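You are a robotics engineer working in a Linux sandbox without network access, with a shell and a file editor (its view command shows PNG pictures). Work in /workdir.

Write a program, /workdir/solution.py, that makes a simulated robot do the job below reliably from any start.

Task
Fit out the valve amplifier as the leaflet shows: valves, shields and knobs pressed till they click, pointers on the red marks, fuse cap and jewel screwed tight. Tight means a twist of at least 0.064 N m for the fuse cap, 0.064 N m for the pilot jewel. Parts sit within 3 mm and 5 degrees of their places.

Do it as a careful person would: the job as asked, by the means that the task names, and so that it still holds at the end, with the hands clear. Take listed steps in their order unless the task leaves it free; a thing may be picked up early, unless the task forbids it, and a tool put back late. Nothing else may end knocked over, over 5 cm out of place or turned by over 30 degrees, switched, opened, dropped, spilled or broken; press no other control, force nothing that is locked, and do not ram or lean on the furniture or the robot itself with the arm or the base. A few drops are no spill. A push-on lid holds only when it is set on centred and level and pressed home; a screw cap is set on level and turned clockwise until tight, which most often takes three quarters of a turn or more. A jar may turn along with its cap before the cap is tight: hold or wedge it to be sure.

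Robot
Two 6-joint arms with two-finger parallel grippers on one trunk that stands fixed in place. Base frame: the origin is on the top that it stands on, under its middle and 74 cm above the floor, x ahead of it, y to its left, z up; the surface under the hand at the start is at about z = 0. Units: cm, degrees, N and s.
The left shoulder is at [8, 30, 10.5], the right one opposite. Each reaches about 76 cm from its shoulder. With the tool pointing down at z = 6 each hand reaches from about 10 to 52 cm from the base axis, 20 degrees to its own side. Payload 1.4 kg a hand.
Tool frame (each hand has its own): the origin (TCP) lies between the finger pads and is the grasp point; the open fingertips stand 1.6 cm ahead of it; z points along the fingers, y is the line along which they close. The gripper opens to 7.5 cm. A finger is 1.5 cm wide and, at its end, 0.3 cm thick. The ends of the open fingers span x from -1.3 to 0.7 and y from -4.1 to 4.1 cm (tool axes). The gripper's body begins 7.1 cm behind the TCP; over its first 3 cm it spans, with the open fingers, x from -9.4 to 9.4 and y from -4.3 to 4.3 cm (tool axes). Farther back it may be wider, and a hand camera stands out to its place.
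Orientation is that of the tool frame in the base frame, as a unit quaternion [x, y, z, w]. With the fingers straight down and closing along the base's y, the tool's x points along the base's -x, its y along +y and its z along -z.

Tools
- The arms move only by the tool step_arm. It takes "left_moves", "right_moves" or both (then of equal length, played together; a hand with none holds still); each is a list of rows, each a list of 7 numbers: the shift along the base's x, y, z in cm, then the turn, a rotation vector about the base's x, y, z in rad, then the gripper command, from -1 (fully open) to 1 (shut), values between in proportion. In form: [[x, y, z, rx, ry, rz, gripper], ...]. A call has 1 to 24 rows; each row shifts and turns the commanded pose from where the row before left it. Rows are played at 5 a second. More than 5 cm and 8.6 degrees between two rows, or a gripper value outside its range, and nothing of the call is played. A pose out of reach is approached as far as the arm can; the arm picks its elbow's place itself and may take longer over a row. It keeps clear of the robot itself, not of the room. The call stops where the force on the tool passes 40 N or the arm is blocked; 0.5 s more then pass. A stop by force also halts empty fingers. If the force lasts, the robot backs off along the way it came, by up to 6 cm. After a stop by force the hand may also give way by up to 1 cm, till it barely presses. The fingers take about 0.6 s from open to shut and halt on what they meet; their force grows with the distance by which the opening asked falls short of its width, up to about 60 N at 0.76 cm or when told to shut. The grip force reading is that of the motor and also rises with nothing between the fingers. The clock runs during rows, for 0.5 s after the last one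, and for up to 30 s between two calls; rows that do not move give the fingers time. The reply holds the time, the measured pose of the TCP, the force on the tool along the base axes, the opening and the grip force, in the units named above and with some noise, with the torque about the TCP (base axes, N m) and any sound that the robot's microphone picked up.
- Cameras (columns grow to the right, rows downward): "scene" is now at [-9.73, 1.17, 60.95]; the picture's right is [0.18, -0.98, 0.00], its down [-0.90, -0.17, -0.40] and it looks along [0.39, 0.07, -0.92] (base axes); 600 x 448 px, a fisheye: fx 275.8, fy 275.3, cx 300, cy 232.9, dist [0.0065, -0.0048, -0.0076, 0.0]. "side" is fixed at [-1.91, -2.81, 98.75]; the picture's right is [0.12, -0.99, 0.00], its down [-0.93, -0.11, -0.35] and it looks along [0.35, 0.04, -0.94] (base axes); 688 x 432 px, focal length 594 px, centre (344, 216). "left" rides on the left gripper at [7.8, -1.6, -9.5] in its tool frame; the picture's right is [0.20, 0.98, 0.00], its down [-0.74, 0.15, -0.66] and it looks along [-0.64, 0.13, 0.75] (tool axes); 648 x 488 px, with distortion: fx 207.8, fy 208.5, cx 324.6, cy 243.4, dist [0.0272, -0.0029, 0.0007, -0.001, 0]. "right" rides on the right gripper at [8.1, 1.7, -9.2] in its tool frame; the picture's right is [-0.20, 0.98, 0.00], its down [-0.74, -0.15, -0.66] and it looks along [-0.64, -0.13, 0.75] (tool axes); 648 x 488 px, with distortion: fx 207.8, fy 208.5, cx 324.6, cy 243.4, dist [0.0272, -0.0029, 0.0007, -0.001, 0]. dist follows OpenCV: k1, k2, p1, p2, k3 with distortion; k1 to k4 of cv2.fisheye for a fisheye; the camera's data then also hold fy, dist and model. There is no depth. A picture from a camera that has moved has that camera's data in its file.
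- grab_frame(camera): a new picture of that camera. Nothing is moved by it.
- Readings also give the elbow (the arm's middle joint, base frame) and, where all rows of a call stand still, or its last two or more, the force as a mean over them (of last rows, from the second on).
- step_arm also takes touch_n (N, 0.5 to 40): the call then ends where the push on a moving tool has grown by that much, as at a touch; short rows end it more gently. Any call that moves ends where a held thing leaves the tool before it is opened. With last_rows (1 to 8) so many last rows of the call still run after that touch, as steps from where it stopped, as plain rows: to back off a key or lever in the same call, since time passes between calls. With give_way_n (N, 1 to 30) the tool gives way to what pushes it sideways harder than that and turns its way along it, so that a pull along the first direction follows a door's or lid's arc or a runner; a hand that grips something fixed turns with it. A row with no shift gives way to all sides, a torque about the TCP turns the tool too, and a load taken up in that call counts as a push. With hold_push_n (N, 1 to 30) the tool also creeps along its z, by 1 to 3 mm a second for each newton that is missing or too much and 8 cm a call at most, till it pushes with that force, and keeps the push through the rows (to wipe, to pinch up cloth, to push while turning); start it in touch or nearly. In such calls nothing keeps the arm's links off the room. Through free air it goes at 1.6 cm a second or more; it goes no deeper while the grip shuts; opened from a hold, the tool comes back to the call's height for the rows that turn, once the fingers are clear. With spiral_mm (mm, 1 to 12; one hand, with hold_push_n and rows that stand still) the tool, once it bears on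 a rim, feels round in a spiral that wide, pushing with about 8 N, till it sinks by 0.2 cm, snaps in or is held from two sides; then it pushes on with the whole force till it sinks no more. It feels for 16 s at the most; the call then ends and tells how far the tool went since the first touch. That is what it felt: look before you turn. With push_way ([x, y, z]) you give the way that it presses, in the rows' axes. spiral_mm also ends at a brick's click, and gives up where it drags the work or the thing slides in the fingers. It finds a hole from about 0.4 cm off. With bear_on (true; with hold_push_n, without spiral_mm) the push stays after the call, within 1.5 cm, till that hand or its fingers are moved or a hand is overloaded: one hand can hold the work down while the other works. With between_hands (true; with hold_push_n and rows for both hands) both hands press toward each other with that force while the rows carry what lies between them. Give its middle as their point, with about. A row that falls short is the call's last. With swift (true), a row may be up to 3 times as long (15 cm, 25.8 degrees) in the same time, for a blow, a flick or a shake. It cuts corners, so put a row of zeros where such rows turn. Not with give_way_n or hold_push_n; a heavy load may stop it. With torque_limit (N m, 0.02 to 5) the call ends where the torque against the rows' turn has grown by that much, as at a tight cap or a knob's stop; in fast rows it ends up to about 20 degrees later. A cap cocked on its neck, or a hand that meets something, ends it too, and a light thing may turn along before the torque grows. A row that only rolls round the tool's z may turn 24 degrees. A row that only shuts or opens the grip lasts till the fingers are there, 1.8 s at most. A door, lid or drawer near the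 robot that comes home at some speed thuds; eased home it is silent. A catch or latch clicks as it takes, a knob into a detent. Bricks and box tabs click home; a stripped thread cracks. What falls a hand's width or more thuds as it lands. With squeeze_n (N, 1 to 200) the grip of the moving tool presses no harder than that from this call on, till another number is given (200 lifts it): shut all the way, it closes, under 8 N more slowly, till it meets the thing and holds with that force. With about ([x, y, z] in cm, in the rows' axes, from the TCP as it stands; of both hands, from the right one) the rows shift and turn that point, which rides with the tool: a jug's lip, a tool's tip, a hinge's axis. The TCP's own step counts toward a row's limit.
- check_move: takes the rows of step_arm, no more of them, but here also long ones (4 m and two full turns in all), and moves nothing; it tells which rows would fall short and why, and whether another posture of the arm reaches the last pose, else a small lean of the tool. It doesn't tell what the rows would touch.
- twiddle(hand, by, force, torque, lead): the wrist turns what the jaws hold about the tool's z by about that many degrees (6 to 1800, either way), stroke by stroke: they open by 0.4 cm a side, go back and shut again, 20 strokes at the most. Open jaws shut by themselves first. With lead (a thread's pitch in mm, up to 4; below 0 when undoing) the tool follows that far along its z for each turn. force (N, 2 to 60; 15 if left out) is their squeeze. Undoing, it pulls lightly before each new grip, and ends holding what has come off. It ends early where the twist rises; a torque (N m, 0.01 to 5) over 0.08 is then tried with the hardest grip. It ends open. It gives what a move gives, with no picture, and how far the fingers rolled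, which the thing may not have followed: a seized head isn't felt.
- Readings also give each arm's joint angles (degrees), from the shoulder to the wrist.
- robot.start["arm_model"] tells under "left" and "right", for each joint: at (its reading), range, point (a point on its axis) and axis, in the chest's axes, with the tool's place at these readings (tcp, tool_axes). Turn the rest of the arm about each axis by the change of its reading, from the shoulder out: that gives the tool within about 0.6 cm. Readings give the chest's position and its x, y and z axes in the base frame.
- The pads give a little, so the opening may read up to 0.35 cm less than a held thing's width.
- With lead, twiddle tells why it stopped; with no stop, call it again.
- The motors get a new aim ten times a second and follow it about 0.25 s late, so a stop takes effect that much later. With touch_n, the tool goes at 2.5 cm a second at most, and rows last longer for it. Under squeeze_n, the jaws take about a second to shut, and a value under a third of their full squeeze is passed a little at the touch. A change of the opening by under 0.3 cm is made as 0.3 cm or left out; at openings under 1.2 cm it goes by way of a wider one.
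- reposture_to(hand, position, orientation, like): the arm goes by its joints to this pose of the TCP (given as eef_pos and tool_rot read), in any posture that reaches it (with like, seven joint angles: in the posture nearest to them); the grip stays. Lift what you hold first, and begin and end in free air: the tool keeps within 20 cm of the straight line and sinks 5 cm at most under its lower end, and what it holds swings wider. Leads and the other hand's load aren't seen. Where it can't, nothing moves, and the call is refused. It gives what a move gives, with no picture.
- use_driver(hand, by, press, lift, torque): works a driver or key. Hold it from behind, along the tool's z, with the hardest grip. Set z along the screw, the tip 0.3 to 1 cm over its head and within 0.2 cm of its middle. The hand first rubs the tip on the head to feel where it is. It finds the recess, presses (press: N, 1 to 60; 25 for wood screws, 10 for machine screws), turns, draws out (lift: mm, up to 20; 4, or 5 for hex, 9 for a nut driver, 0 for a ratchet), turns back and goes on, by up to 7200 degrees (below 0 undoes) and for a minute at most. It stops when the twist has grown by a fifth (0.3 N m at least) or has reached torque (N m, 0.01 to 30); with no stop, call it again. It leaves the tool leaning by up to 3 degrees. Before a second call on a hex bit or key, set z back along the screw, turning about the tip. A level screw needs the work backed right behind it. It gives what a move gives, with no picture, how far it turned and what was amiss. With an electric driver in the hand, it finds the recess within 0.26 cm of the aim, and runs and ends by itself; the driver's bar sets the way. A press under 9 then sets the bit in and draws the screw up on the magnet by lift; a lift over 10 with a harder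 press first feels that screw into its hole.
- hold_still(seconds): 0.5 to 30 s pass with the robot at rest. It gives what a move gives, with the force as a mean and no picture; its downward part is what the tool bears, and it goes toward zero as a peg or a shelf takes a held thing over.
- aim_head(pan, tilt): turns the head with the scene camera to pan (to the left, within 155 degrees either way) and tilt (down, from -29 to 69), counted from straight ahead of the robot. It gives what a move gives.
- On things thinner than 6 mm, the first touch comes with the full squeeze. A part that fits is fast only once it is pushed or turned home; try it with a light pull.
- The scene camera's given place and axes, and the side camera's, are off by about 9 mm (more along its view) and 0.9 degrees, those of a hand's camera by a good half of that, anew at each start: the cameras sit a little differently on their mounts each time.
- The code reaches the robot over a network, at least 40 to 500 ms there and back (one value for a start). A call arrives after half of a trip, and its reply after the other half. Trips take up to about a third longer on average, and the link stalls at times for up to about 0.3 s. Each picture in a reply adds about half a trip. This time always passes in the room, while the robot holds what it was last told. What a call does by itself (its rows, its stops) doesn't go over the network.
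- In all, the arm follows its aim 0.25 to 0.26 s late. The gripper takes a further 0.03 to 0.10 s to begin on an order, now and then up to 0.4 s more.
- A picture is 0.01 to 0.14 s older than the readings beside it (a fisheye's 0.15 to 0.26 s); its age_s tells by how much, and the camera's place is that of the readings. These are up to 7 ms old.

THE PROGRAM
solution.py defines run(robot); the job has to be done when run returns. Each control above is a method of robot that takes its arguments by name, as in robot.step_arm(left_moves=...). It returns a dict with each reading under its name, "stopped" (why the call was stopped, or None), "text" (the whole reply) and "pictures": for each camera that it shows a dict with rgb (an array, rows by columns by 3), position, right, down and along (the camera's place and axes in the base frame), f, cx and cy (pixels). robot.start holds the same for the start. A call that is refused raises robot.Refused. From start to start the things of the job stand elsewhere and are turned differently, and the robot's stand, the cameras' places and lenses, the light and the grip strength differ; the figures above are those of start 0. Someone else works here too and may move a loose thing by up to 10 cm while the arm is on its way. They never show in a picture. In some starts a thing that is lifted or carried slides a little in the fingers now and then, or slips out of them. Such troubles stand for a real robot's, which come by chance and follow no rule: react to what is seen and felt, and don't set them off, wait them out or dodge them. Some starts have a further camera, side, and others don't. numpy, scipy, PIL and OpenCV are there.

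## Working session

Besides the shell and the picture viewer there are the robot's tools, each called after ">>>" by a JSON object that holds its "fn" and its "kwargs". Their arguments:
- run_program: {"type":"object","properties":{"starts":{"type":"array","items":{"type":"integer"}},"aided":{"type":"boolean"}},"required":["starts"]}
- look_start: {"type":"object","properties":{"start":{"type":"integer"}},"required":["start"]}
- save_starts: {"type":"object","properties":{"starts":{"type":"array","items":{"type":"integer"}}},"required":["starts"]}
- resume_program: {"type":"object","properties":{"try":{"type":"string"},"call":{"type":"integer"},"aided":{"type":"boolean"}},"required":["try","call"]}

Start 0 reads:
clock: 0.0
left_eef_pos: [39.63, 29.55, 11.63]
left_tool_rot: [-0.001, 1.0, -0.002, -0.005]
left_contact_force: [0.6, -0.4, 0.0]
left_moment: [0.01, 0.04, -0.01]
left_gripper_width: 7.5
left_grip_force: 0.1
left_joint angles: [0.6, 24.8, 0.0, 76.4, 79.4, 89.7, 0.7]
left_elbow: [19.11, 29.91, 34.5]
right_eef_pos: [39.7, -29.53, 11.88]
right_tool_rot: [0.004, 1.0, 0.003, -0.017]
right_contact_force: [1.6, -0.1, -0.3]
right_moment: [-0.02, -0.01, 0.02]
right_gripper_width: 7.5
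right_grip_force: 0.1
right_joint angles: [0.4, 26.3, 0.0, 73.8, 81.8, 89.5, 0.8]
right_elbow: [19.69, -29.91, 34.21]
chest position: [-0.03, -0.0, 10.49]
chest axes: [[1.0, 0.0, 0.0], [0.0, 1.0, 0.0], [0.0, 0.0, 1.0]]
head pan, tilt: [10.5, 66.6]
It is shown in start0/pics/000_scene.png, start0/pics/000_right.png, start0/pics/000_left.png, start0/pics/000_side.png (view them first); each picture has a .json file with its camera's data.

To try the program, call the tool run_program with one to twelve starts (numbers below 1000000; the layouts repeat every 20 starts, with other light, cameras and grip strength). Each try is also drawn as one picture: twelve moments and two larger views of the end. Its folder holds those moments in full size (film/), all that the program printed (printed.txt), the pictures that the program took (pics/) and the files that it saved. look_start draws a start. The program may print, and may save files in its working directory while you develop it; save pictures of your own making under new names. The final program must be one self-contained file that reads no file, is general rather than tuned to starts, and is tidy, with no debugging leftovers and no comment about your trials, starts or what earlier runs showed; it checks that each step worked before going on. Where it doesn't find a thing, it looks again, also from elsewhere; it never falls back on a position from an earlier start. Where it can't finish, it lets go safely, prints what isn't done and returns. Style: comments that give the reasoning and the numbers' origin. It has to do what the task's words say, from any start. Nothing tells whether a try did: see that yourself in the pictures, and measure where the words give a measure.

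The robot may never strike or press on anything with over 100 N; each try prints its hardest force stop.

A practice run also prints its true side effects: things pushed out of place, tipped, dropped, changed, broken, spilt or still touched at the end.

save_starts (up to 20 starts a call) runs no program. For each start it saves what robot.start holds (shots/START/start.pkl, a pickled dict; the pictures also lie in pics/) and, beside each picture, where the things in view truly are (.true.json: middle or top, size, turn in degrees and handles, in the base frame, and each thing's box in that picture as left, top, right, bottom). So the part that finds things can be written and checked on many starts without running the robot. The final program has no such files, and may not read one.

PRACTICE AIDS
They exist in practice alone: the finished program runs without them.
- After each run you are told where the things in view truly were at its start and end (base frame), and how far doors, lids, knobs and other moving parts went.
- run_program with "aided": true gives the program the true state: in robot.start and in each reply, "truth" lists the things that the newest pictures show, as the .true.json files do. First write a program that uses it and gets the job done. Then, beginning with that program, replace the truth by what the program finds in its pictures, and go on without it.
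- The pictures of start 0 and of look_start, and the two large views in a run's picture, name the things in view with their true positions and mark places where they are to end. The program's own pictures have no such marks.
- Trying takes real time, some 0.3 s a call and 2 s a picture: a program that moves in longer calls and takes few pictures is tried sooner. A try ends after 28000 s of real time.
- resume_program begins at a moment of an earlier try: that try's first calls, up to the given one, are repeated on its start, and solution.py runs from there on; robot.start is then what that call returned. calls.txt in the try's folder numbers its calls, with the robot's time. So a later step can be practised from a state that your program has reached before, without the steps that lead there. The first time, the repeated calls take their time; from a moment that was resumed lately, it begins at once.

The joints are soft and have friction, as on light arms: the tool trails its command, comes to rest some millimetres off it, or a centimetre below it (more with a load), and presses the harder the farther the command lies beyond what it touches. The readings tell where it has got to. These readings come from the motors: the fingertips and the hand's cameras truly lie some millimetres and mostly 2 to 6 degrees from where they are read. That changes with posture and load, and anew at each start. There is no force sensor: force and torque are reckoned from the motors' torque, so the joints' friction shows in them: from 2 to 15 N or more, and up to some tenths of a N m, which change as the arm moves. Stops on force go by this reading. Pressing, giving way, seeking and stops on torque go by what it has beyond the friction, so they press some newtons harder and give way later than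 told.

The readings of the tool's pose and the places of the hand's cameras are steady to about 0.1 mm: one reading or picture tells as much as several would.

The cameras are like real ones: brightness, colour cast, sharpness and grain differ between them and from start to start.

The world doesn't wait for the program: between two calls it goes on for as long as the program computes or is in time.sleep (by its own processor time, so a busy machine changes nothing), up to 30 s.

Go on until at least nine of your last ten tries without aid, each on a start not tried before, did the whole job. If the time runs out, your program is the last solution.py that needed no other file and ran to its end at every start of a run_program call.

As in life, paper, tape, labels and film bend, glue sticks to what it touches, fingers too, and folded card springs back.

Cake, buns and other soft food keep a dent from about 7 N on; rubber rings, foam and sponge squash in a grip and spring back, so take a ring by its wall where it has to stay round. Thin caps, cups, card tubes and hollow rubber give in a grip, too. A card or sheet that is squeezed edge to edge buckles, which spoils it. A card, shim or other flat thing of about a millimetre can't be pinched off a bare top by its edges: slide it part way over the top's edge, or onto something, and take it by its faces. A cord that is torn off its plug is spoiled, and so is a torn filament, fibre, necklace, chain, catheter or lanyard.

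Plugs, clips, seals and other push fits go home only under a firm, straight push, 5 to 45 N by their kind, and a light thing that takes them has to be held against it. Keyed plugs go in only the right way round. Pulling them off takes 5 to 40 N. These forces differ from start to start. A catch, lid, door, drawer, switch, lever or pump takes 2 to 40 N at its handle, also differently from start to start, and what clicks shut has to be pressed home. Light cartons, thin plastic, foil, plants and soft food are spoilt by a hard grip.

```bash
cd /workdir; ls -laR . | head -60; nproc; free -g; python3 -c "import cv2, numpy, scipy; print(cv2.__version__, numpy.__version__, scipy.__version__)"; pip list 2>/dev/null
```

```text
.:
total 16
drwxr-xr-x  4 agent agent 4096 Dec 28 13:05 .
drwxr-xr-x 22 root  root  4096 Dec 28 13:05 ..
drwxr-xr-x  2 agent agent 4096 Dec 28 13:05 pics
drwxr-xr-x  3 agent agent 4096 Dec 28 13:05 start0

./pics:
total 8
drwxr-xr-x 2 agent agent 4096 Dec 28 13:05 .
drwxr-xr-x 4 agent agent 4096 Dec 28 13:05 ..

./start0:
total 12
drwxr-xr-x 3 agent agent 4096 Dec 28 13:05 .
drwxr-xr-x 4 agent agent 4096 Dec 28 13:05 ..
drwxr-xr-x 2 agent agent 4096 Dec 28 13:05 pics

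./start0/pics:
total 1932
drwxr-xr-x 2 agent agent   4096 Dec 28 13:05 .
drwxr-xr-x 3 agent agent   4096 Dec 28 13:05 ..
-rw-r--r-- 1 agent agent    274 Jan  1  1970 000_left.json
-rw-r--r-- 1 agent agent 516600 Jan  1  1970 000_left.png
-rw-r--r-- 1 agent agent    275 Jan  1  1970 000_right.json
-rw-r--r-- 1 agent agent 464190 Jan  1  1970 000_right.png
-rw-r--r-- 1 agent agent    268 Jan  1  1970 000_scene.json
-rw-r--r-- 1 agent agent 469977 Jan  1  1970 000_scene.png
-rw-r--r-- 1 agent agent    194 Jan  1  1970 000_side.json
-rw-r--r-- 1 agent agent 492638 Jan  1  1970 000_side.png
2
               total        used        free      shared  buff/cache   available
Mem:               3           0           3           0           0           3
Swap:              0           0           0
4.12.0 2.3.5 1.16.1
```

View /workdir/start0/pics/000_scene.png

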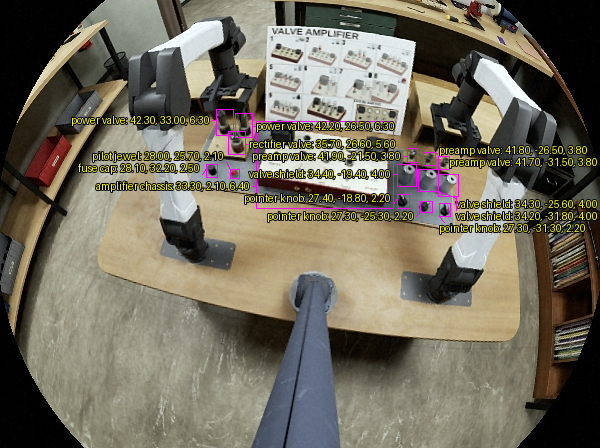

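View /workdir/start0/pics/000_side.png

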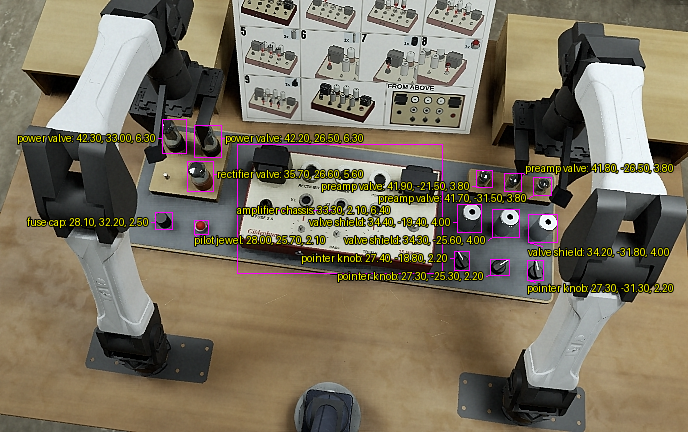

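View /workdir/start0/pics/000_left.png

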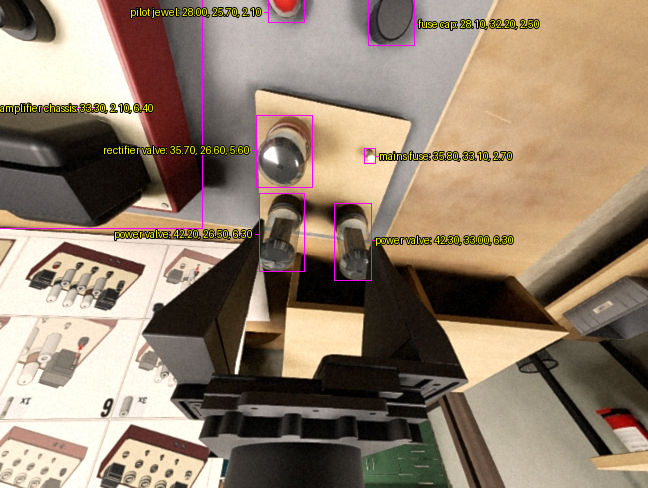

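View /workdir/start0/pics/000_right.png

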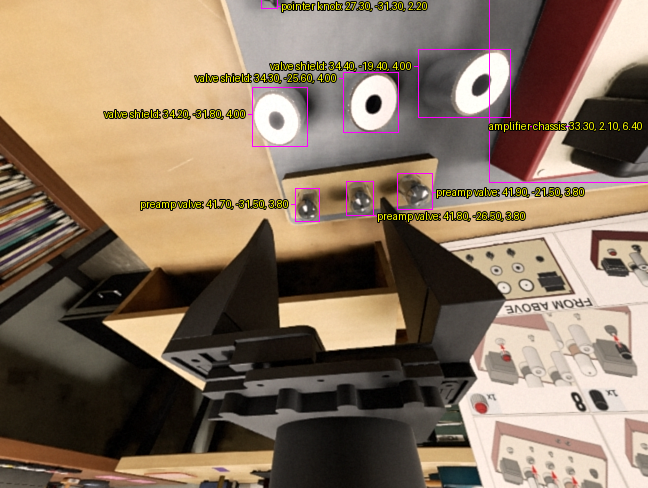

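>>> {"fn": "save_starts", "kwargs": {"starts": [0,1,2,3,4,5,6,7,8,9,10,11,12,13,14,15,16,17,18,19]}}

```text
shots/0: start.pkl, pics/000_scene.true.json, pics/000_right.true.json, pics/000_left.true.json, pics/000_side.true.json
shots/1: start.pkl, pics/000_scene.true.json, pics/000_right.true.json, pics/000_left.true.json, pics/000_side.true.json
shots/2: start.pkl, pics/000_scene.true.json, pics/000_right.true.json, pics/000_left.true.json, pics/000_side.true.json
shots/3: start.pkl, pics/000_scene.true.json, pics/000_right.true.json, pics/000_left.true.json, pics/000_side.true.json
shots/4: start.pkl, pics/000_scene.true.json, pics/000_right.true.json, pics/000_left.true.json, pics/000_side.true.json
shots/5: start.pkl, pics/000_scene.true.json, pics/000_right.true.json, pics/000_left.true.json, pics/000_side.true.json
shots/6: start.pkl, pics/000_scene.true.json, pics/000_right.true.json, pics/000_left.true.json, pics/000_side.true.json
shots/7: start.pkl, pics/000_scene.true.json, pics/000_right.true.json, pics/000_left.true.json, pics/000_side.true.json
shots/8: start.pkl, pics/000_scene.true.json, pics/000_right.true.json, pics/000_left.true.json, pics/000_side.true.json
shots/9: start.pkl, pics/000_scene.true.json, pics/000_right.true.json, pics/000_left.true.json, pics/000_side.true.json
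shots/10: start.pkl, pics/000_scene.true.json, pics/000_right.true.json, pics/000_left.true.json, pics/000_side.true.json
shots/11: start.pkl, pics/000_scene.true.json, pics/000_right.true.json, pics/000_left.true.json, pics/000_side.true.json
shots/12: start.pkl, pics/000_scene.true.json, pics/000_right.true.json, pics/000_left.true.json, pics/000_side.true.json
shots/13: start.pkl, pics/000_scene.true.json, pics/000_right.true.json, pics/000_left.true.json, pics/000_side.true.json
shots/14: start.pkl, pics/000_scene.true.json, pics/000_right.true.json, pics/000_left.true.json, pics/000_side.true.json
shots/15: start.pkl, pics/000_scene.true.json, pics/000_right.true.json, pics/000_left.true.json, pics/000_side.true.json
shots/16: start.pkl, pics/000_scene.true.json, pics/000_right.true.json, pics/000_left.true.json, pics/000_side.true.json
shots/17: start.pkl, pics/000_scene.true.json, pics/000_right.true.json, pics/000_left.true.json, pics/000_side.true.json
shots/18: start.pkl, pics/000_scene.true.json, pics/000_right.true.json, pics/000_left.true.json, pics/000_side.true.json
shots/19: start.pkl, pics/000_scene.true.json, pics/000_right.true.json, pics/000_left.true.json, pics/000_side.true.json
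```

```bash
cd /workdir; for f in start0/pics/*.json; do echo $f; cat $f; echo; done
```

```text
start0/pics/000_left.json
{"position": [31.91, 27.96, 21.22], "right": [-0.2053, 0.9786, -0.0027], "down": [0.7449, 0.1581, 0.6482], "along": [0.6349, 0.1311, -0.7615], "f": 207.8, "cx": 324.6, "cy": 243.4, "fy": 208.5, "dist": [0.0272, -0.0029, 0.0007, -0.001, 0], "model": "radial", "age_s": 0.024}
start0/pics/000_right.json
{"position": [31.93, -27.92, 21.39], "right": [0.2091, 0.9779, 0.0002], "down": [0.7591, -0.1624, 0.6303], "along": [0.6165, -0.1317, -0.7764], "f": 207.8, "cx": 324.6, "cy": 243.4, "fy": 208.5, "dist": [0.0272, -0.0029, 0.0007, -0.001, 0], "model": "radial", "age_s": 0.036}
start0/pics/000_scene.json
{"position": [-9.73, 1.17, 60.95], "right": [0.1827, -0.9832, 0.0], "down": [-0.9024, -0.1677, -0.3969], "along": [0.3902, 0.0725, -0.9179], "f": 275.8, "cx": 300.0, "cy": 232.9, "fy": 275.3, "dist": [0.0065, -0.0048, -0.0076, 0.0], "model": "fisheye", "age_s": 0.199}
start0/pics/000_side.json
{"position": [-1.91, -2.81, 98.75], "right": [0.121, -0.9927, 0.0], "down": [-0.9283, -0.1131, -0.3541], "along": [0.3515, 0.0428, -0.9352], "f": 593.5, "cx": 344.0, "cy": 216.0, "age_s": 0.063}
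```

```bash
cd /workdir; ls shots/0 shots/0/pics; cat shots/0/pics/000_scene.true.json; echo; python3 -c "
import pickle
s=pickle.load(open('shots/0/start.pkl','rb'))
for k,v in s.items():
    if k=='pictures':
        for c,p in v.items():
            print(c,{a:(b if a!='rgb' else b.shape) for a,b in p.items()})
    else: print(k,repr(v))
"
```

```text
shots/0:
pics
start.pkl

shots/0/pics:
000_left.json
000_left.png
000_left.true.json
000_right.json
000_right.png
000_right.true.json
000_scene.json
000_scene.png
000_scene.true.json
000_side.json
000_side.png
000_side.true.json
{"time_s": 0.0, "things": [{"name": "amplifier chassis", "centre": [33.3, 2.1, 6.4], "size": [32.0, 17.0, 10.6], "yaw": -91.0, "tilt": 0, "foot_top_z": [1.1, 11.7], "box": [256, 121, 393, 208]}, {"name": "mains fuse", "centre": [35.8, 33.1, 2.7], "size": [0.6, 0.6, 3.2], "yaw": -91.0, "tilt": 0, "foot_top_z": [1.1, 4.3]}, {"name": "rectifier valve", "centre": [35.7, 26.6, 5.6], "size": [3.3, 3.3, 7.8], "yaw": -91.0, "tilt": 0, "foot_top_z": [1.7, 9.5], "box": [228, 131, 245, 154]}, {"name": "power valve", "centre": [42.3, 33.0, 6.3], "size": [3.3, 3.3, 9.2], "yaw": -91.0, "tilt": 0, "foot_top_z": [1.7, 10.9], "box": [216, 109, 233, 135]}, {"name": "power valve", "centre": [42.2, 26.5, 6.3], "size": [3.3, 3.3, 9.2], "yaw": -91.0, "tilt": 0, "foot_top_z": [1.7, 10.9], "box": [235, 113, 252, 137]}, {"name": "preamp valve", "centre": [41.9, -21.5, 3.8], "size": [2.1, 2.1, 5.3], "yaw": -91.0, "tilt": 0, "foot_top_z": [1.1, 6.4], "box": [407, 148, 417, 162]}, {"name": "preamp valve", "centre": [41.8, -26.5, 3.8], "size": [2.1, 2.1, 5.3], "yaw": -91.0, "tilt": 0, "foot_top_z": [1.1, 6.4], "box": [423, 152, 435, 165]}, {"name": "preamp valve", "centre": [41.7, -31.5, 3.8], "size": [2.1, 2.1, 5.3], "yaw":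 -91.0, "tilt": 0, "foot_top_z": [1.1, 6.4], "box": [438, 156, 449, 169]}, {"name": "valve shield", "centre": [34.4, -19.4, 4.0], "size": [3.0, 3.0, 5.8], "yaw": -91.0, "tilt": 0, "foot_top_z": [1.1, 7.0], "box": [397, 164, 416, 186]}, {"name": "valve shield", "centre": [34.3, -25.6, 4.0], "size": [3.0, 3.0, 5.8], "yaw": -91.0, "tilt": 0, "foot_top_z": [1.1, 7.0], "box": [418, 169, 438, 191]}, {"name": "valve shield", "centre": [34.2, -31.8, 4.0], "size": [3.0, 3.0, 5.8], "yaw": -91.0, "tilt": 0, "foot_top_z": [1.1, 7.0], "box": [438, 174, 458, 196]}, {"name": "fuse cap", "centre": [28.1, 32.2, 2.5], "size": [2.1, 2.1, 2.7], "yaw": -91.0, "tilt": 0, "foot_top_z": [1.1, 3.8], "box": [206, 164, 217, 177]}, {"name": "pilot jewel", "centre": [28.0, 25.7, 2.1], "size": [2.1, 2.1, 1.9], "yaw": -91.0, "tilt": 0, "foot_top_z": [1.1, 3.0], "box": [230, 169, 239, 178]}, {"name": "pointer knob", "centre": [27.4, -18.8, 2.2], "size": [2.3, 3.1, 2.2], "yaw": -56.0, "tilt": 0, "foot_top_z": [1.1, 3.3], "box": [397, 194, 409, 208]}, {"name": "pointer knob", "centre": [27.3, -25.3, 2.2], "size": [2.3, 3.1, 2.2], "yaw": -141.0, "tilt": 0, "foot_top_z": [1.1, 3.3], "box": [420, 201, 432, 212]}, {"name": "pointer knob", "centre": [27.3, -31.3, 2.2], "size": [2.3, 3.1, 2.2], "yaw": -76.0, "tilt": 0, "foot_top_z": [1.1, 3.3], "box": [439, 203, 450, 216]}]}
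stopped None
text 'clock: 0.0\nleft_eef_pos: [39.63, 29.55, 11.63]\nleft_tool_rot: [-0.001, 1.0, -0.002, -0.005]\nleft_contact_force: [0.6, -0.4, 0.0]\nleft_moment: [0.01, 0.04, -0.01]\nleft_gripper_width: 7.5\nleft_grip_force: 0.1\nleft_joint angles: [0.6, 24.8, 0.0, 76.4, 79.4, 89.7, 0.7]\nleft_elbow: [19.11, 29.91, 34.5]\nright_eef_pos: [39.7, -29.53, 11.88]\nright_tool_rot: [0.004, 1.0, 0.003, -0.017]\nright_contact_force: [1.6, -0.1, -0.3]\nright_moment: [-0.02, -0.01, 0.02]\nright_gripper_width: 7.5\nright_grip_force: 0.1\nright_joint angles: [0.4, 26.3, 0.0, 73.8, 81.8, 89.5, 0.8]\nright_elbow: [19.69, -29.91, 34.21]\nchest position: [-0.03, -0.0, 10.49]\nchest axes: [[1.0, 0.0, 0.0], [0.0, 1.0, 0.0], [0.0, 0.0, 1.0]]\nhead pan, tilt: [10.5, 66.6]'
clock 0.0
left_eef_pos [39.63, 29.55, 11.63]
left_tool_rot [-0.001, 1.0, -0.002, -0.005]
left_contact_force [0.6, -0.4, 0.0]
left_moment [0.01, 0.04, -0.01]
left_gripper_width 7.5
left_grip_force 0.1
left_joint angles [0.6, 24.8, 0.0, 76.4, 79.4, 89.7, 0.7]
left_elbow [19.11, 29.91, 34.5]
right_eef_pos [39.7, -29.53, 11.88]
right_tool_rot [0.004, 1.0, 0.003, -0.017]
right_contact_force [1.6, -0.1, -0.3]
right_moment [-0.02, -0.01, 0.02]
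right_gripper_width 7.5
right_grip_force 0.1
right_joint angles [0.4, 26.3, 0.0, 73.8, 81.8, 89.5, 0.8]
right_elbow [19.69, -29.91, 34.21]
chest position [-0.03, -0.0, 10.49]
chest axes [[1.0, 0.0, 0.0], [0.0, 1.0, 0.0], [0.0, 0.0, 1.0]]
head pan, tilt [10.5, 66.6]
scene {'position': array([-9.73,  1.17, 60.95]), 'right': array([ 0.1827, -0.9832,  0.    ]), 'down': array([-0.9024, -0.1677, -0.3969]), 'along': array([ 0.3902,  0.0725, -0.9179]), 'f': 275.8, 'cx': 300.0, 'cy': 232.9, 'fy': 275.3, 'dist': array([ 0.0065, -0.0048, -0.0076,  0.    ]), 'model': 'fisheye', 'age_s': 0.199, 'rgb': (448, 600, 3)}
right {'position': array([ 31.93, -27.92,  21.39]), 'right': array([2.091e-01, 9.779e-01, 2.000e-04]), 'down': array([ 0.7591, -0.1624,  0.6303]), 'along': array([ 0.6165, -0.1317, -0.7764]), 'f': 207.8, 'cx': 324.6, 'cy': 243.4, 'fy': 208.5, 'dist': array([ 0.0272, -0.0029,  0.0007, -0.001 ,  0.    ]), 'model': 'radial', 'age_s': 0.036, 'rgb': (488, 648, 3)}
left {'position': array([31.91, 27.96, 21.22]), 'right': array([-0.2053,  0.9786, -0.0027]), 'down': array([0.7449, 0.1581, 0.6482]), 'along': array([ 0.6349,  0.1311, -0.7615]), 'f': 207.8, 'cx': 324.6, 'cy': 243.4, 'fy': 208.5, 'dist': array([ 0.0272, -0.0029,  0.0007, -0.001 ,  0.    ]), 'model': 'radial', 'age_s': 0.024, 'rgb': (488, 648, 3)}
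side {'position': array([-1.91, -2.81, 98.75]), 'right': array([ 0.121 , -0.9927,  0.    ]), 'down': array([-0.9283, -0.1131, -0.3541]), 'along': array([ 0.3515,  0.0428, -0.9352]), 'f': 593.5, 'cx': 344.0, 'cy': 216.0, 'age_s': 0.063, 'rgb': (432, 688, 3)}
arm_model {'left': {'at': [0.56, 24.76, 0.01, 76.4, 79.37, 89.74, 0.66], 'range': [[-148.0, 173.0], [-88.0, 118.0], [0.0, 0.0], [2.0, 175.0], [-88.0, 88.0], [2.0, 178.0], [-118.0, 118.0]], 'point': [[6.0, 30.0, -4.09], [8.0, 29.98, 0.0], [8.0, 29.98, 0.0], [19.06, 29.87, 23.98], [44.25, 29.62, 25.12], [48.14, 29.59, 17.69], [44.15, 29.61, 14.19]], 'axis': [[0.0, 0.0, -1.0], [0.0098, 1.0, 0.0], [0.0, 0.0, 0.0], [0.0098, 1.0, 0.0], [0.0098, 1.0, 0.0], [0.9999, -0.0098, -0.0092], [0.0092, 0.0044, 0.9999]], 'slides': [False, False, False, False, False, False, False], 'tcp': [39.63, 29.55, 1.13], 'tool_axes': [[-1.0, -0.0017, 0.0092], [-0.0018, 1.0, -0.0044], [-0.0092, -0.0044, -0.9999]]}, 'right': {'at': [0.44, 26.34, 0.0, 73.76, 81.77, 89.53, 0.82], 'range': [[-148.0, 173.0], [-88.0, 118.0], [0.0, 0.0], [2.0, 175.0], [-88.0, 88.0], [2.0, 178.0], [-118.0, 118.0]], 'point': [[6.0, -30.0, -4.09], [8.0, -29.98, 0.0], [8.0, -29.98, 0.0], [19.71, -29.89, 23.66], [44.89, -29.7, 25.27], [48.59, -29.67, 17.75], [44.53, -29.67, 14.35]], 'axis': [[0.0, 0.0, 1.0], [-0.0077, 1.0, 0.0], [0.0, 0.0, 0.0], [-0.0077, 1.0, 0.0], [-0.0077, 1.0, 0.0], [-0.9994, -0.0077, 0.0326], [-0.0327, 0.008, -0.9994]], 'slides': [False, False, False, False, False, False, False], 'tcp': [39.7, -29.54, 1.4], 'tool_axes': [[-0.9994, 0.0067, 0.0327], [0.0069, 0.9999, 0.0078], [-0.0327, 0.008, -0.9994]]}}
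```

View /workdir/shots/0/pics/000_side.png

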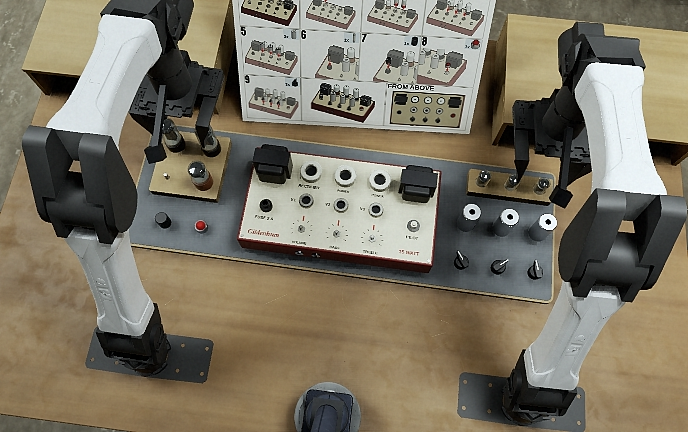

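```bash
cd /workdir; mkdir -p tmp; cat > tmp/m.py <<'E'
import json,pickle,numpy as np,cv2
for s in range(20):
    d=pickle.load(open(f'shots/{s}/start.pkl','rb'))
    t=json.load(open(f'shots/{s}/pics/000_scene.true.json'))['things']
    print('==',s,d['left_eef_pos'],d['right_eef_pos'],d['head pan, tilt'],d['chest position'],list(d['pictures']), d['pictures']['scene']['position'])
    print('; '.join(f"{x['name'][:9]} {x['centre']} {x['yaw']}" for x in t))
E
python3 tmp/m.py | cut -c1-900
```

```text
== 0 [39.63, 29.55, 11.63] [39.7, -29.53, 11.88] [10.5, 66.6] [-0.03, -0.0, 10.49] ['scene', 'right', 'left', 'side'] [-9.73  1.17 60.95]
amplifier [33.3, 2.1, 6.4] -91.0; mains fus [35.8, 33.1, 2.7] -91.0; rectifier [35.7, 26.6, 5.6] -91.0; power val [42.3, 33.0, 6.3] -91.0; power val [42.2, 26.5, 6.3] -91.0; preamp va [41.9, -21.5, 3.8] -91.0; preamp va [41.8, -26.5, 3.8] -91.0; preamp va [41.7, -31.5, 3.8] -91.0; valve shi [34.4, -19.4, 4.0] -91.0; valve shi [34.3, -25.6, 4.0] -91.0; valve shi [34.2, -31.8, 4.0] -91.0; fuse cap [28.1, 32.2, 2.5] -91.0; pilot jew [28.0, 25.7, 2.1] -91.0; pointer k [27.4, -18.8, 2.2] -56.0; pointer k [27.3, -25.3, 2.2] -141.0; pointer k [27.3, -31.3, 2.2] -76.0
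== 1 [30.71, 29.55, 11.46] [39.61, -29.53, 11.98] [-16.1, 54.0] [0.0, 0.0, 10.5] ['scene', 'right', 'left', 'side'] [-8.25 -2.23 62.55]
amplifier [32.6, 1.5, 6.4] -89.0; mains fus [33.8, 32.6, 2.7] -89.0; rectifier [34.0, 26.1, 5.6] -89.0; power val [40.3, 32.7, 6.3] -89.0; power val [40.5, 26.2, 6.3] -89.0; preamp va [42.2, -21.7, 3.8] -89.0; preamp va [42.4, -26.7, 3.8] -89.0; preamp va [42.5, -31.7, 3.8] -89.0; valve shi [34.7, -19.9, 4.0] -89.0; valve shi [34.8, -26.1, 4.0] -89.0; valve shi [35.0, -32.3, 4.0] -89.0; fuse cap [26.2, 31.4, 2.5] -89.0; pilot jew [26.3, 24.9, 2.1] -89.0; pointer k [27.7, -19.7, 2.2] -54.0; pointer k [27.8, -26.2, 2.2] -139.0; pointer k [28.0, -32.1, 2.2] -74.0
== 2 [39.78, 29.47, 12.31] [39.73, -29.53, 11.92] [-16.6, 37.8] [-0.01, -0.0, 10.49] ['scene', 'right', 'left', 'side'] [-6.76 -2.76 65.06]
amplifier [33.0, 1.6, 6.4] -90.0; mains fus [35.1, 32.6, 2.7] -90.0; rectifier [35.1, 26.1, 5.6] -90.0; power val [41.6, 32.6, 6.3] -90.0; power val [41.6, 26.1, 6.3] -90.0; preamp va [41.9, -21.9, 3.8] -90.0; preamp va [41.9, -26.9, 3.8] -90.0; preamp va [41.8, -31.9, 3.8] -90.0; valve shi [34.4, -19.9, 4.0] -90.0; valve shi [34.4, -26.1, 4.0] -90.0; valve shi [34.3, -32.3, 4.0] -90.0; fuse cap [27.4, 31.6, 2.5] -90.0; pilot jew [27.4, 25.1, 2.1] -90.0; pointer k [27.4, -19.4, 2.2] -55.0; pointer k [27.3, -25.9, 2.2] -140.0; pointer k [27.4, -31.9, 2.2] -75.0
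== 3 [30.61, 29.54, 11.82] [39.73, -29.48, 11.9] [19.1, 64.8] [0.02, 0.0, 10.51] ['scene', 'right', 'left', 'side'] [-9.73  2.17 61.16]
amplifier [32.5, 2.0, 6.4] -90.0; mains fus [34.5, 33.0, 2.7] -90.0; rectifier [34.5, 26.5, 5.6] -90.0; power val [41.0, 33.0, 6.3] -90.0; power val [41.0, 26.5, 6.3] -90.0; preamp va [41.5, -21.5, 3.8] -90.0; preamp va [41.5, -26.5, 3.8] -90.0; preamp va [41.5, -31.5, 3.8] -90.0; valve shi [34.0, -19.5, 4.0] -90.0; valve shi [34.0, -25.7, 4.0] -90.0; valve shi [34.0, -31.9, 4.0] -90.0; fuse cap [26.8, 32.0, 2.5] -90.0; pilot jew [26.8, 25.5, 2.1] -90.0; pointer k [27.0, -19.1, 2.2] -55.0; pointer k [26.9, -25.6, 2.2] -140.0; pointer k [27.0, -31.5, 2.2] -75.0
== 4 [30.48, 29.56, 12.15] [39.72, -29.45, 11.89] [-20.7, 59.2] [-0.01, -0.0, 10.48] ['scene', 'right', 'left', 'side'] [-9.07 -2.62 61.86]
amplifier [32.5, 2.0, 6.4] -90.0; mains fus [34.5, 33.0, 2.7] -90.0; rectifier [34.5, 26.5, 5.6] -90.0; power val [41.0, 33.0, 6.3] -90.0; power val [41.0, 26.5, 6.3] -90.0; preamp va [41.5, -21.5, 3.8] -90.0; preamp va [41.5, -26.5, 3.8] -90.0; preamp va [41.5, -31.5, 3.8] -90.0; valve shi [34.0, -19.5, 4.0] -90.0; valve shi [34.0, -25.7, 4.0] -90.0; valve shi [34.0, -31.9, 4.0] -90.0; fuse cap [26.8, 32.0, 2.5] -90.0; pilot jew [26.8, 25.5, 2.1] -90.0; pointer k [27.0, -19.1, 2.2] -55.0; pointer k [26.9, -25.6, 2.2] -140.0; pointer k [27.0, -31.5, 2.2] -75.0
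== 5 [39.62, 29.47, 11.35] [39.85, -29.5, 11.92] [12.1, 43.7] [0.01, 0.01, 10.5] ['scene', 'right', 'left', 'side'] [-7.04  1.93 64.11]
amplifier [27.5, -2.6, 6.4] -91.0; mains fus [30.2, 28.3, 2.7] -91.0; rectifier [30.1, 21.8, 5.6] -91.0; power val [36.7, 28.1, 6.3] -91.0; power val [36.6, 21.6, 6.3] -91.0; preamp va [35.9, -26.4, 3.8] -91.0; preamp va [35.8, -31.4, 3.8] -91.0; preamp va [35.6, -36.4, 3.8] -91.0; valve shi [28.4, -24.2, 4.0] -91.0; valve shi [28.3, -30.4, 4.0] -91.0; valve shi [28.1, -36.6, 4.0] -91.0; fuse cap [22.5, 27.5, 2.5] -91.0; pilot jew [22.3, 21.0, 2.1] -91.0; pointer k [21.4, -23.6, 2.2] -56.0; pointer k [21.2, -30.1, 2.2] -141.0; pointer k [21.2, -36.0, 2.2] -76.0
== 6 [39.68, 29.53, 13.25] [39.76, -29.5, 11.91] [-8.5, 67.9] [0.0, -0.01, 10.52] ['scene', 'right', 'left', 'side'] [-9.88 -0.92 60.82]
amplifier [32.5, 2.0, 6.4] -90.0; mains fus [34.5, 33.0, 2.7] -90.0; rectifier [34.5, 26.5, 5.6] -90.0; power val [41.0, 33.0, 6.3] -90.0; power val [41.0, 26.5, 6.3] -90.0; preamp va [41.5, -21.5, 3.8] -90.0; preamp va [41.5, -26.5, 3.8] -90.0; preamp va [41.5, -31.5, 3.8] -90.0; valve shi [34.0, -19.5, 4.0] -90.0; valve shi [34.0, -25.7, 4.0] -90.0; valve shi [34.0, -31.9, 4.0] -90.0; fuse cap [26.8, 32.0, 2.5] -90.0; pilot jew [26.8, 25.5, 2.1] -90.0; pointer k [27.0, -19.1, 2.2] -55.0; pointer k [26.9, -25.6, 2.2] -140.0; pointer k [27.0, -31.5, 2.2] -75.0
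== 7 [39.94, 29.52, 11.12] [39.73, -29.5, 11.91] [12.4, 68.8] [0.02, 0.0, 10.5] ['scene', 'right', 'left', 'side'] [-10.09   1.3   60.72]
amplifier [28.2, 1.7, 6.4] -92.0; mains fus [31.2, 32.7, 2.7] -92.0; rectifier [31.0, 26.2, 5.6] -92.0; power val [37.7, 32.4, 6.3] -92.0; power val [37.5, 25.9, 6.3] -92.0; preamp va [36.4, -22.0, 3.8] -92.0; preamp va [36.2, -27.0, 3.8] -92.0; preamp va [36.1, -32.0, 3.8] -92.0; valve shi [29.0, -19.8, 4.0] -92.0; valve shi [28.8, -26.0, 4.0] -92.0; valve shi [28.6, -32.2, 4.0] -92.0; fuse cap [23.5, 31.9, 2.5] -92.0; pilot jew [23.3, 25.4, 2.1] -92.0; pointer k [22.0, -19.1, 2.2] -57.0; pointer k [21.7, -25.6, 2.2] -142.0; pointer k [21.6, -31.6, 2.2] -77.0
== 8 [39.9, 29.43, 11.13] [39.46, -29.54, 12.24] [-15.8, 57.3] [0.01, -0.01, 10.51] ['scene', 'right', 'left', 'side'] [-8.63 -2.09 62.1 ]
amplifier [27.5, -3.0, 6.4] -90.0; mains fus [29.5, 28.0, 2.7] -90.0; rectifier [29.5, 21.5, 5.6] -90.0; power val [36.0, 28.0, 6.3] -90.0; power val [36.0, 21.5, 6.3] -90.0; preamp va [36.5, -26.5, 3.8] -90.0; preamp va [36.5, -31.5, 3.8] -90.0; preamp va [36.5, -36.5, 3.8] -90.0; valve shi [29.0, -24.5, 4.0] -90.0; valve shi [29.0, -30.7, 4.0] -90.0; valve shi [29.0, -36.9, 4.0] -90.0; fuse cap [21.8, 27.0, 2.5] -90.0; pilot jew [21.8, 20.5, 2.1] -90.0; pointer k [22.0, -24.1, 2.2] -55.0; pointer k [21.9, -30.6, 2.2] -140.0; pointer k [22.0, -36.5, 2.2] -75.0
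== 9 [39.81, 29.7, 10.73] [39.78, -29.55, 11.94] [-6.2, 31.9] [0.01, 0.0, 10.51] ['scene', 'right', 'left', 'side'] [-6.02 -1.09 66.08]
amplifier [32.5, 7.0, 6.4] -90.0; mains fus [34.5, 38.0, 2.7] -90.0; rectifier [34.5, 31.5, 5.6] -90.0; power val [41.0, 38.0, 6.3] -90.0; power val [41.0, 31.5, 6.3] -90.0; preamp va [41.5, -16.5, 3.8] -90.0; preamp va [41.5, -21.5, 3.8] -90.0; preamp va [41.5, -26.5, 3.8] -90.0; valve shi [34.0, -14.5, 4.0] -90.0; valve shi [34.0, -20.7, 4.0] -90.0; valve shi [34.0, -26.9, 4.0] -90.0; fuse cap [26.8, 37.0, 2.5] -90.0; pilot jew [26.8, 30.5, 2.1] -90.0; pointer k [27.0, -14.1, 2.2] -55.0; pointer k [26.9, -20.6, 2.2] -140.0; pointer k [27.0, -26.5, 2.2] -75.0
== 10 [39.62, 29.52, 11.7] [39.36, -29.55, 12.4] [9.2, 31.9] [-0.01, 0.0, 10.51] ['scene', 'right', 'left', 'side'] [-6.09  1.61 66.09]
amplifier [32.5, -3.0, 6.4] -90.0; mains fus [34.5, 28.0, 2.7] -90.0; rectifier [34.5, 21.5, 5.6] -90.0; power val [41.0, 28.0, 6.3] -90.0; power val [41.0, 21.5, 6.3] -90.0; preamp va [41.5, -26.5, 3.8] -90.0; preamp va [41.5, -31.5, 3.8] -90.0; preamp va [41.5, -36.5, 3.8] -90.0; valve shi [34.0, -24.5, 4.0] -90.0; valve shi [34.0, -30.7, 4.0] -90.0; valve shi [34.0, -36.9, 4.0] -90.0; fuse cap [26.8, 27.0, 2.5] -90.0; pilot jew [26.8, 20.5, 2.1] -90.0; pointer k [27.0, -24.1, 2.2] -55.0; pointer k [26.9, -30.6, 2.2] -140.0; pointer k [27.0, -36.5, 2.2] -75.0
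== 11 [39.73, 29.47, 12.96] [39.76, -29.45, 11.88] [-18.8, 44.9] [-0.01, 0.0, 10.5] ['scene', 'right', 'left', 'side'] [-7.44 -2.91 63.91]
amplifier [33.3, 1.5, 6.4] -89.0; mains fus [34.8, 32.6, 2.7] -89.0; rectifier [34.9, 26.1, 5.6] -89.0; power val [41.3, 32.7, 6.3] -89.0; power val [41.4, 26.2, 6.3] -89.0; preamp va [42.7, -21.8, 3.8] -89.0; preamp va [42.8, -26.8, 3.8] -89.0; preamp va [42.9, -31.8, 3.8] -89.0; valve shi [35.2, -19.9, 4.0] -89.0; valve shi [35.3, -26.1, 4.0] -89.0; valve shi [35.4, -32.3, 4.0] -89.0; fuse cap [27.1, 31.4, 2.5] -89.0; pilot jew [27.2, 24.9, 2.1] -89.0; pointer k [28.2, -19.6, 2.2] -54.0; pointer k [28.2, -26.1, 2.2] -139.0; pointer k [28.4, -32.1, 2.2] -74.0
== 12 [39.81, 29.5, 11.29] [39.72, -29.55, 11.91] [27.6, 68.8] [0.0, 0.01, 10.49] ['scene', 'right', 'left', 'side'] [-10.64   2.81  60.72]
amplifier [32.8, 5.4, 6.4] -89.0; mains fus [34.1, 36.5, 2.7] -89.0; rectifier [34.2, 30.0, 5.6] -89.0; power val [40.6, 36.6, 6.3] -89.0; power val [40.7, 30.1, 6.3] -89.0; preamp va [42.4, -17.9, 3.8] -89.0; preamp va [42.5, -22.9, 3.8] -89.0; preamp va [42.6, -27.9, 3.8] -89.0; valve shi [34.8, -16.0, 4.0] -89.0; valve shi [35.0, -22.2, 4.0] -89.0; valve shi [35.1, -28.4, 4.0] -89.0; fuse cap [26.4, 35.3, 2.5] -89.0; pilot jew [26.6, 28.8, 2.1] -89.0; pointer k [27.8, -15.8, 2.2] -54.0; pointer k [27.9, -22.3, 2.2] -139.0; pointer k [28.1, -28.2, 2.2] -74.0
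== 13 [39.77, 29.47, 12.59] [39.64, -29.5, 11.94] [1.6, 47.6] [-0.02, -0.01, 10.48] ['scene', 'right', 'left', 'side'] [-7.23  0.26 63.49]
amplifier [32.5, 2.0, 6.4] -90.0; mains fus [34.5, 33.0, 2.7] -90.0; rectifier [34.5, 26.5, 5.6] -90.0; power val [41.0, 33.0, 6.3] -90.0; power val [41.0, 26.5, 6.3] -90.0; preamp va [41.5, -21.5, 3.8] -90.0; preamp va [41.5, -26.5, 3.8] -90.0; preamp va [41.5, -31.5, 3.8] -90.0; valve shi [34.0, -19.5, 4.0] -90.0; valve shi [34.0, -25.7, 4.0] -90.0; valve shi [34.0, -31.9, 4.0] -90.0; fuse cap [26.8, 32.0, 2.5] -90.0; pilot jew [26.8, 25.5, 2.1] -90.0; pointer k [27.0, -19.1, 2.2] -55.0; pointer k [26.9, -25.6, 2.2] -140.0; pointer k [27.0, -31.5, 2.2] -75.0
== 14 [39.73, 29.51, 12.49] [39.81, -29.46, 12.02] [-13.1, 56.2] [-0.01, 0.01, 10.51] ['scene', 'right', 'left', 'side'] [-8.41 -1.77 62.24]
amplifier [32.6, 2.5, 6.4] -90.0; mains fus [34.8, 33.4, 2.7] -90.0; rectifier [34.7, 26.9, 5.6] -90.0; power val [41.3, 33.4, 6.3] -90.0; power val [41.2, 26.9, 6.3] -90.0; preamp va [41.5, -21.1, 3.8] -90.0; preamp va [41.4, -26.1, 3.8] -90.0; preamp va [41.4, -31.1, 3.8] -90.0; valve shi [34.0, -19.0, 4.0] -90.0; valve shi [34.0, -25.2, 4.0] -90.0; valve shi [33.9, -31.4, 4.0] -90.0; fuse cap [27.1, 32.5, 2.5] -90.0; pilot jew [27.0, 26.0, 2.1] -90.0; pointer k [27.0, -18.6, 2.2] -55.0; pointer k [26.9, -25.1, 2.2] -140.0; pointer k [26.9, -31.0, 2.2] -75.0
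== 15 [39.78, 29.53, 12.48] [39.79, -29.52, 12.64] [-1.1, 38.6] [0.01, -0.0, 10.51] ['scene', 'right', 'left', 'side'] [-6.41 -0.19 64.93]
amplifier [32.5, 2.0, 6.4] -90.0; mains fus [34.5, 33.0, 2.7] -90.0; rectifier [34.5, 26.5, 5.6] -90.0; power val [41.0, 33.0, 6.3] -90.0; power val [41.0, 26.5, 6.3] -90.0; preamp va [41.5, -21.5, 3.8] -90.0; preamp va [41.5, -26.5, 3.8] -90.0; preamp va [41.5, -31.5, 3.8] -90.0; valve shi [34.0, -19.5, 4.0] -90.0; valve shi [34.0, -25.7, 4.0] -90.0; valve shi [34.0, -31.9, 4.0] -90.0; fuse cap [26.8, 32.0, 2.5] -90.0; pilot jew [26.8, 25.5, 2.1] -90.0; pointer k [27.0, -19.1, 2.2] -55.0; pointer k [26.9, -25.6, 2.2] -140.0; pointer k [27.0, -31.5, 2.2] -75.0
== 16 [39.5, 29.51, 13.84] [39.73, -29.52, 11.94] [-5.2, 60.5] [-0.0, 0.01, 10.49] ['scene', 'right', 'left', 'side'] [-8.8  -0.66 61.68]
amplifier [32.5, 2.0, 6.4] -90.0; mains fus [34.5, 33.0, 2.7] -90.0; rectifier [34.5, 26.5, 5.6] -90.0; power val [41.0, 33.0, 6.3] -90.0; power val [41.0, 26.5, 6.3] -90.0; preamp va [41.5, -21.5, 3.8] -90.0; preamp va [41.5, -26.5, 3.8] -90.0; preamp va [41.5, -31.5, 3.8] -90.0; valve shi [34.0, -19.5, 4.0] -90.0; valve shi [34.0, -25.7, 4.0] -90.0; valve shi [34.0, -31.9, 4.0] -90.0; fuse cap [26.8, 32.0, 2.5] -90.0; pilot jew [26.8, 25.5, 2.1] -90.0; pointer k [27.0, -19.1, 2.2] -55.0; pointer k [26.9, -25.6, 2.2] -140.0; pointer k [27.0, -31.5, 2.2] -75.0
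== 17 [39.82, 29.53, 12.49] [39.72, -29.51, 11.91] [-0.6, 63.2] [0.01, 0.0, 10.49] ['scene', 'right', 'left', 'side'] [-9.14 -0.08 61.35]
amplifier [32.6, 1.8, 6.4] -90.0; mains fus [34.7, 32.8, 2.7] -90.0; rectifier [34.6, 26.3, 5.6] -90.0; power val [41.2, 32.8, 6.3] -90.0; power val [41.1, 26.3, 6.3] -90.0; preamp va [41.6, -21.7, 3.8] -90.0; preamp va [41.6, -26.7, 3.8] -90.0; preamp va [41.6, -31.7, 3.8] -90.0; valve shi [34.1, -19.7, 4.0] -90.0; valve shi [34.1, -25.9, 4.0] -90.0; valve shi [34.1, -32.1, 4.0] -90.0; fuse cap [27.0, 31.8, 2.5] -90.0; pilot jew [26.9, 25.3, 2.1] -90.0; pointer k [27.1, -19.3, 2.2] -55.0; pointer k [27.0, -25.8, 2.2] -140.0; pointer k [27.1, -31.7, 2.2] -75.0
== 18 [39.67, 29.49, 12.69] [39.74, -29.56, 11.9] [16.4, 44.6] [0.01, -0.0, 10.5] ['scene', 'right', 'left', 'side'] [-7.3   2.56 63.96]
amplifier [32.5, 2.0, 6.4] -90.0; mains fus [34.5, 33.0, 2.7] -90.0; rectifier [34.5, 26.5, 5.6] -90.0; power val [41.0, 33.0, 6.3] -90.0; power val [41.0, 26.5, 6.3] -90.0; preamp va [41.5, -21.5, 3.8] -90.0; preamp va [41.5, -26.5, 3.8] -90.0; preamp va [41.5, -31.5, 3.8] -90.0; valve shi [34.0, -19.5, 4.0] -90.0; valve shi [34.0, -25.7, 4.0] -90.0; valve shi [34.0, -31.9, 4.0] -90.0; fuse cap [26.8, 32.0, 2.5] -90.0; pilot jew [26.8, 25.5, 2.1] -90.0; pointer k [27.0, -19.1, 2.2] -55.0; pointer k [26.9, -25.6, 2.2] -140.0; pointer k [27.0, -31.5, 2.2] -75.0
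== 19 [39.73, 29.44, 12.49] [39.51, -29.56, 12.07] [-4.0, 60.2] [-0.0, -0.0, 10.5] ['scene', 'right', 'left', 'side'] [-8.74 -0.51 61.72]
amplifier [32.9, 1.1, 6.4] -89.0; mains fus [34.6, 32.1, 2.7] -89.0; rectifier [34.6, 25.6, 5.6] -89.0; power val [41.1, 32.2, 6.3] -89.0; power val [41.1, 25.7, 6.3] -89.0; preamp va [42.1, -22.3, 3.8] -89.0; preamp va [42.1, -27.3, 3.8] -89.0; preamp va [42.2, -32.3, 3.8] -89.0; valve shi [34.6, -20.4, 4.0] -89.0; valve shi [34.6, -26.6, 4.0] -89.0; valve shi [34.7, -32.8, 4.0] -89.0; fuse cap [26.9, 31.1, 2.5] -89.0; pilot jew [26.9, 24.6, 2.1] -89.0; pointer k [27.6, -20.0, 2.2] -54.0; pointer k [27.6, -26.5, 2.2] -139.0; pointer k [27.7, -32.5, 2.2] -74.0
```

```bash
cd /workdir; python3 -c "
import cv2,numpy as np
for k in range(2):
    ims=[cv2.resize(cv2.imread(f'shots/{s}/pics/000_side.png'),(516,324)) for s in range(k*10,k*10+10)]
    ims+= [ims[0]*0]*2
    cv2.imwrite(f'tmp/side{k}.png',np.vstack([np.hstack(ims[i*3:i*3+3]) for i in range(4)]))
"
```

```text
(no output)
```

View /workdir/tmp/side0.png

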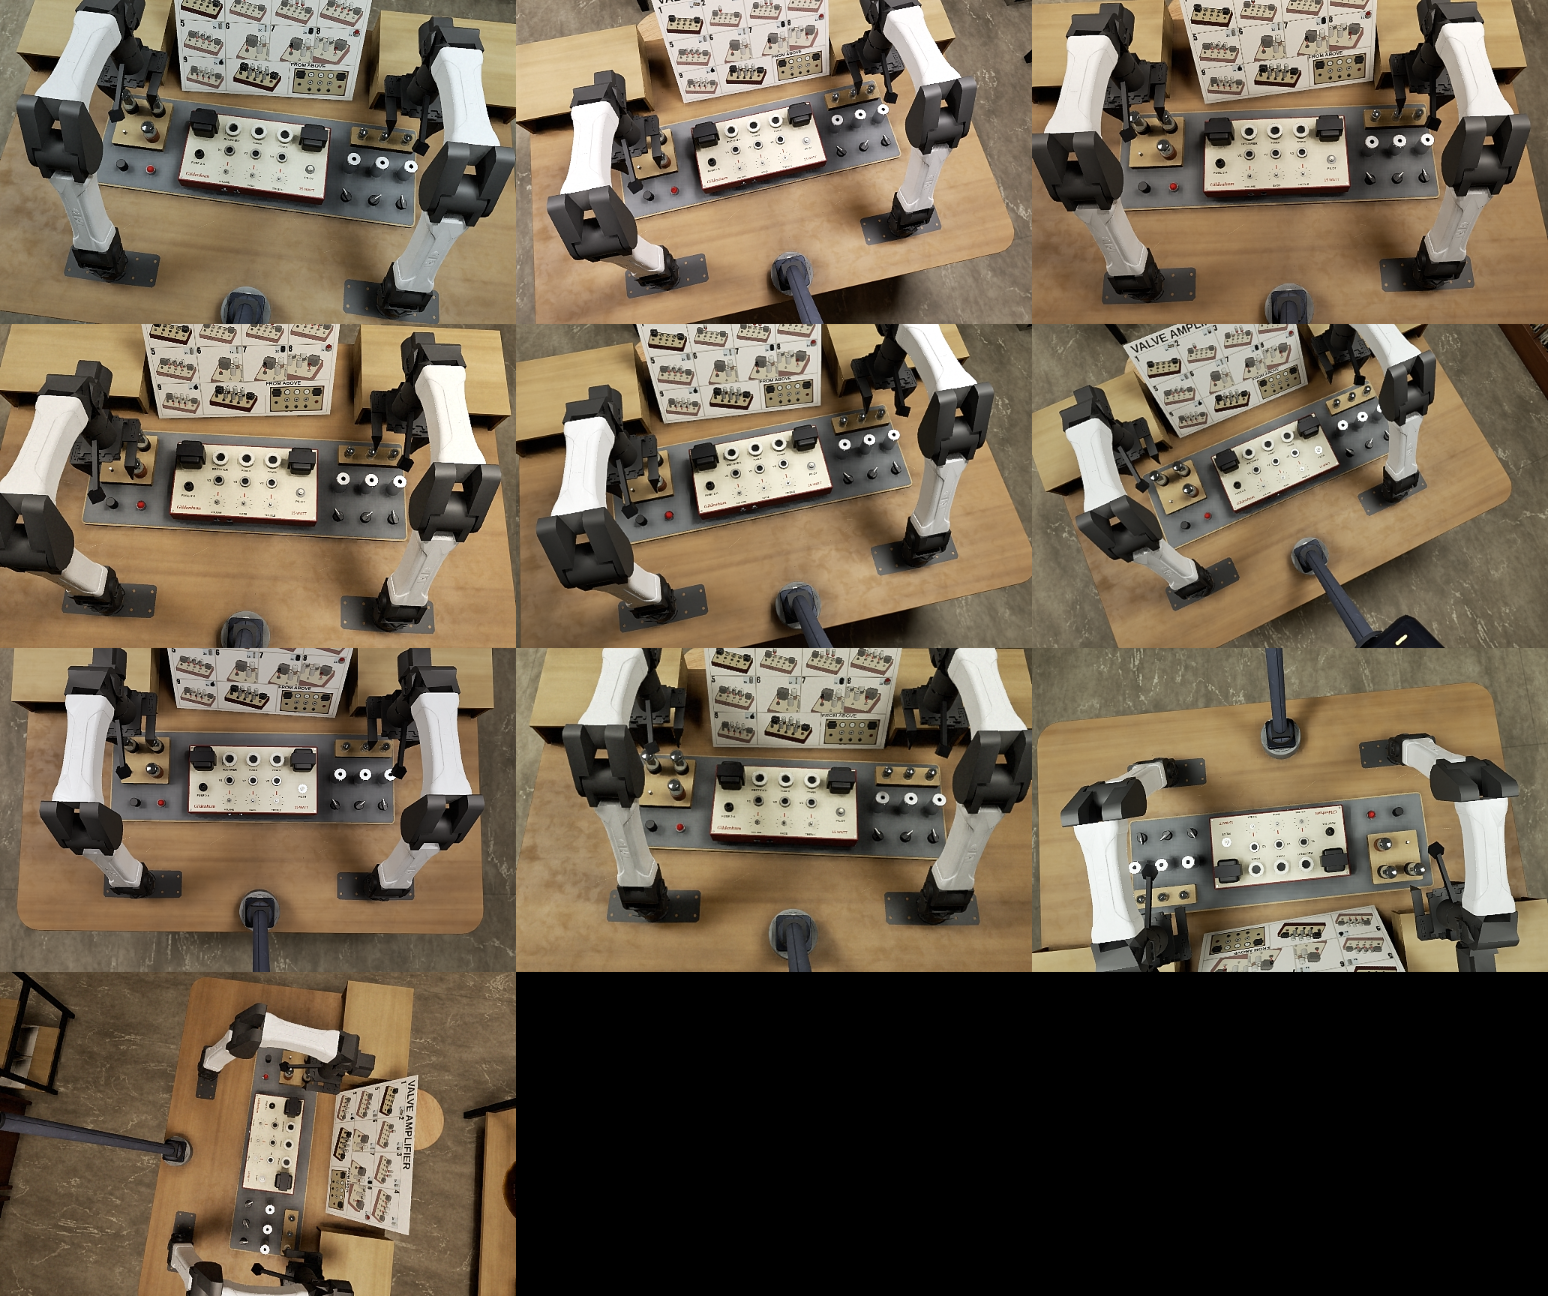

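```bash
cd /workdir; python3 -c "
import cv2,numpy as np
a=cv2.imread('shots/9/pics/000_scene.png');b=cv2.imread('shots/2/pics/000_scene.png')
cv2.imwrite('tmp/a.png',np.hstack([a,b]))
"
```

```text
(no output)
```

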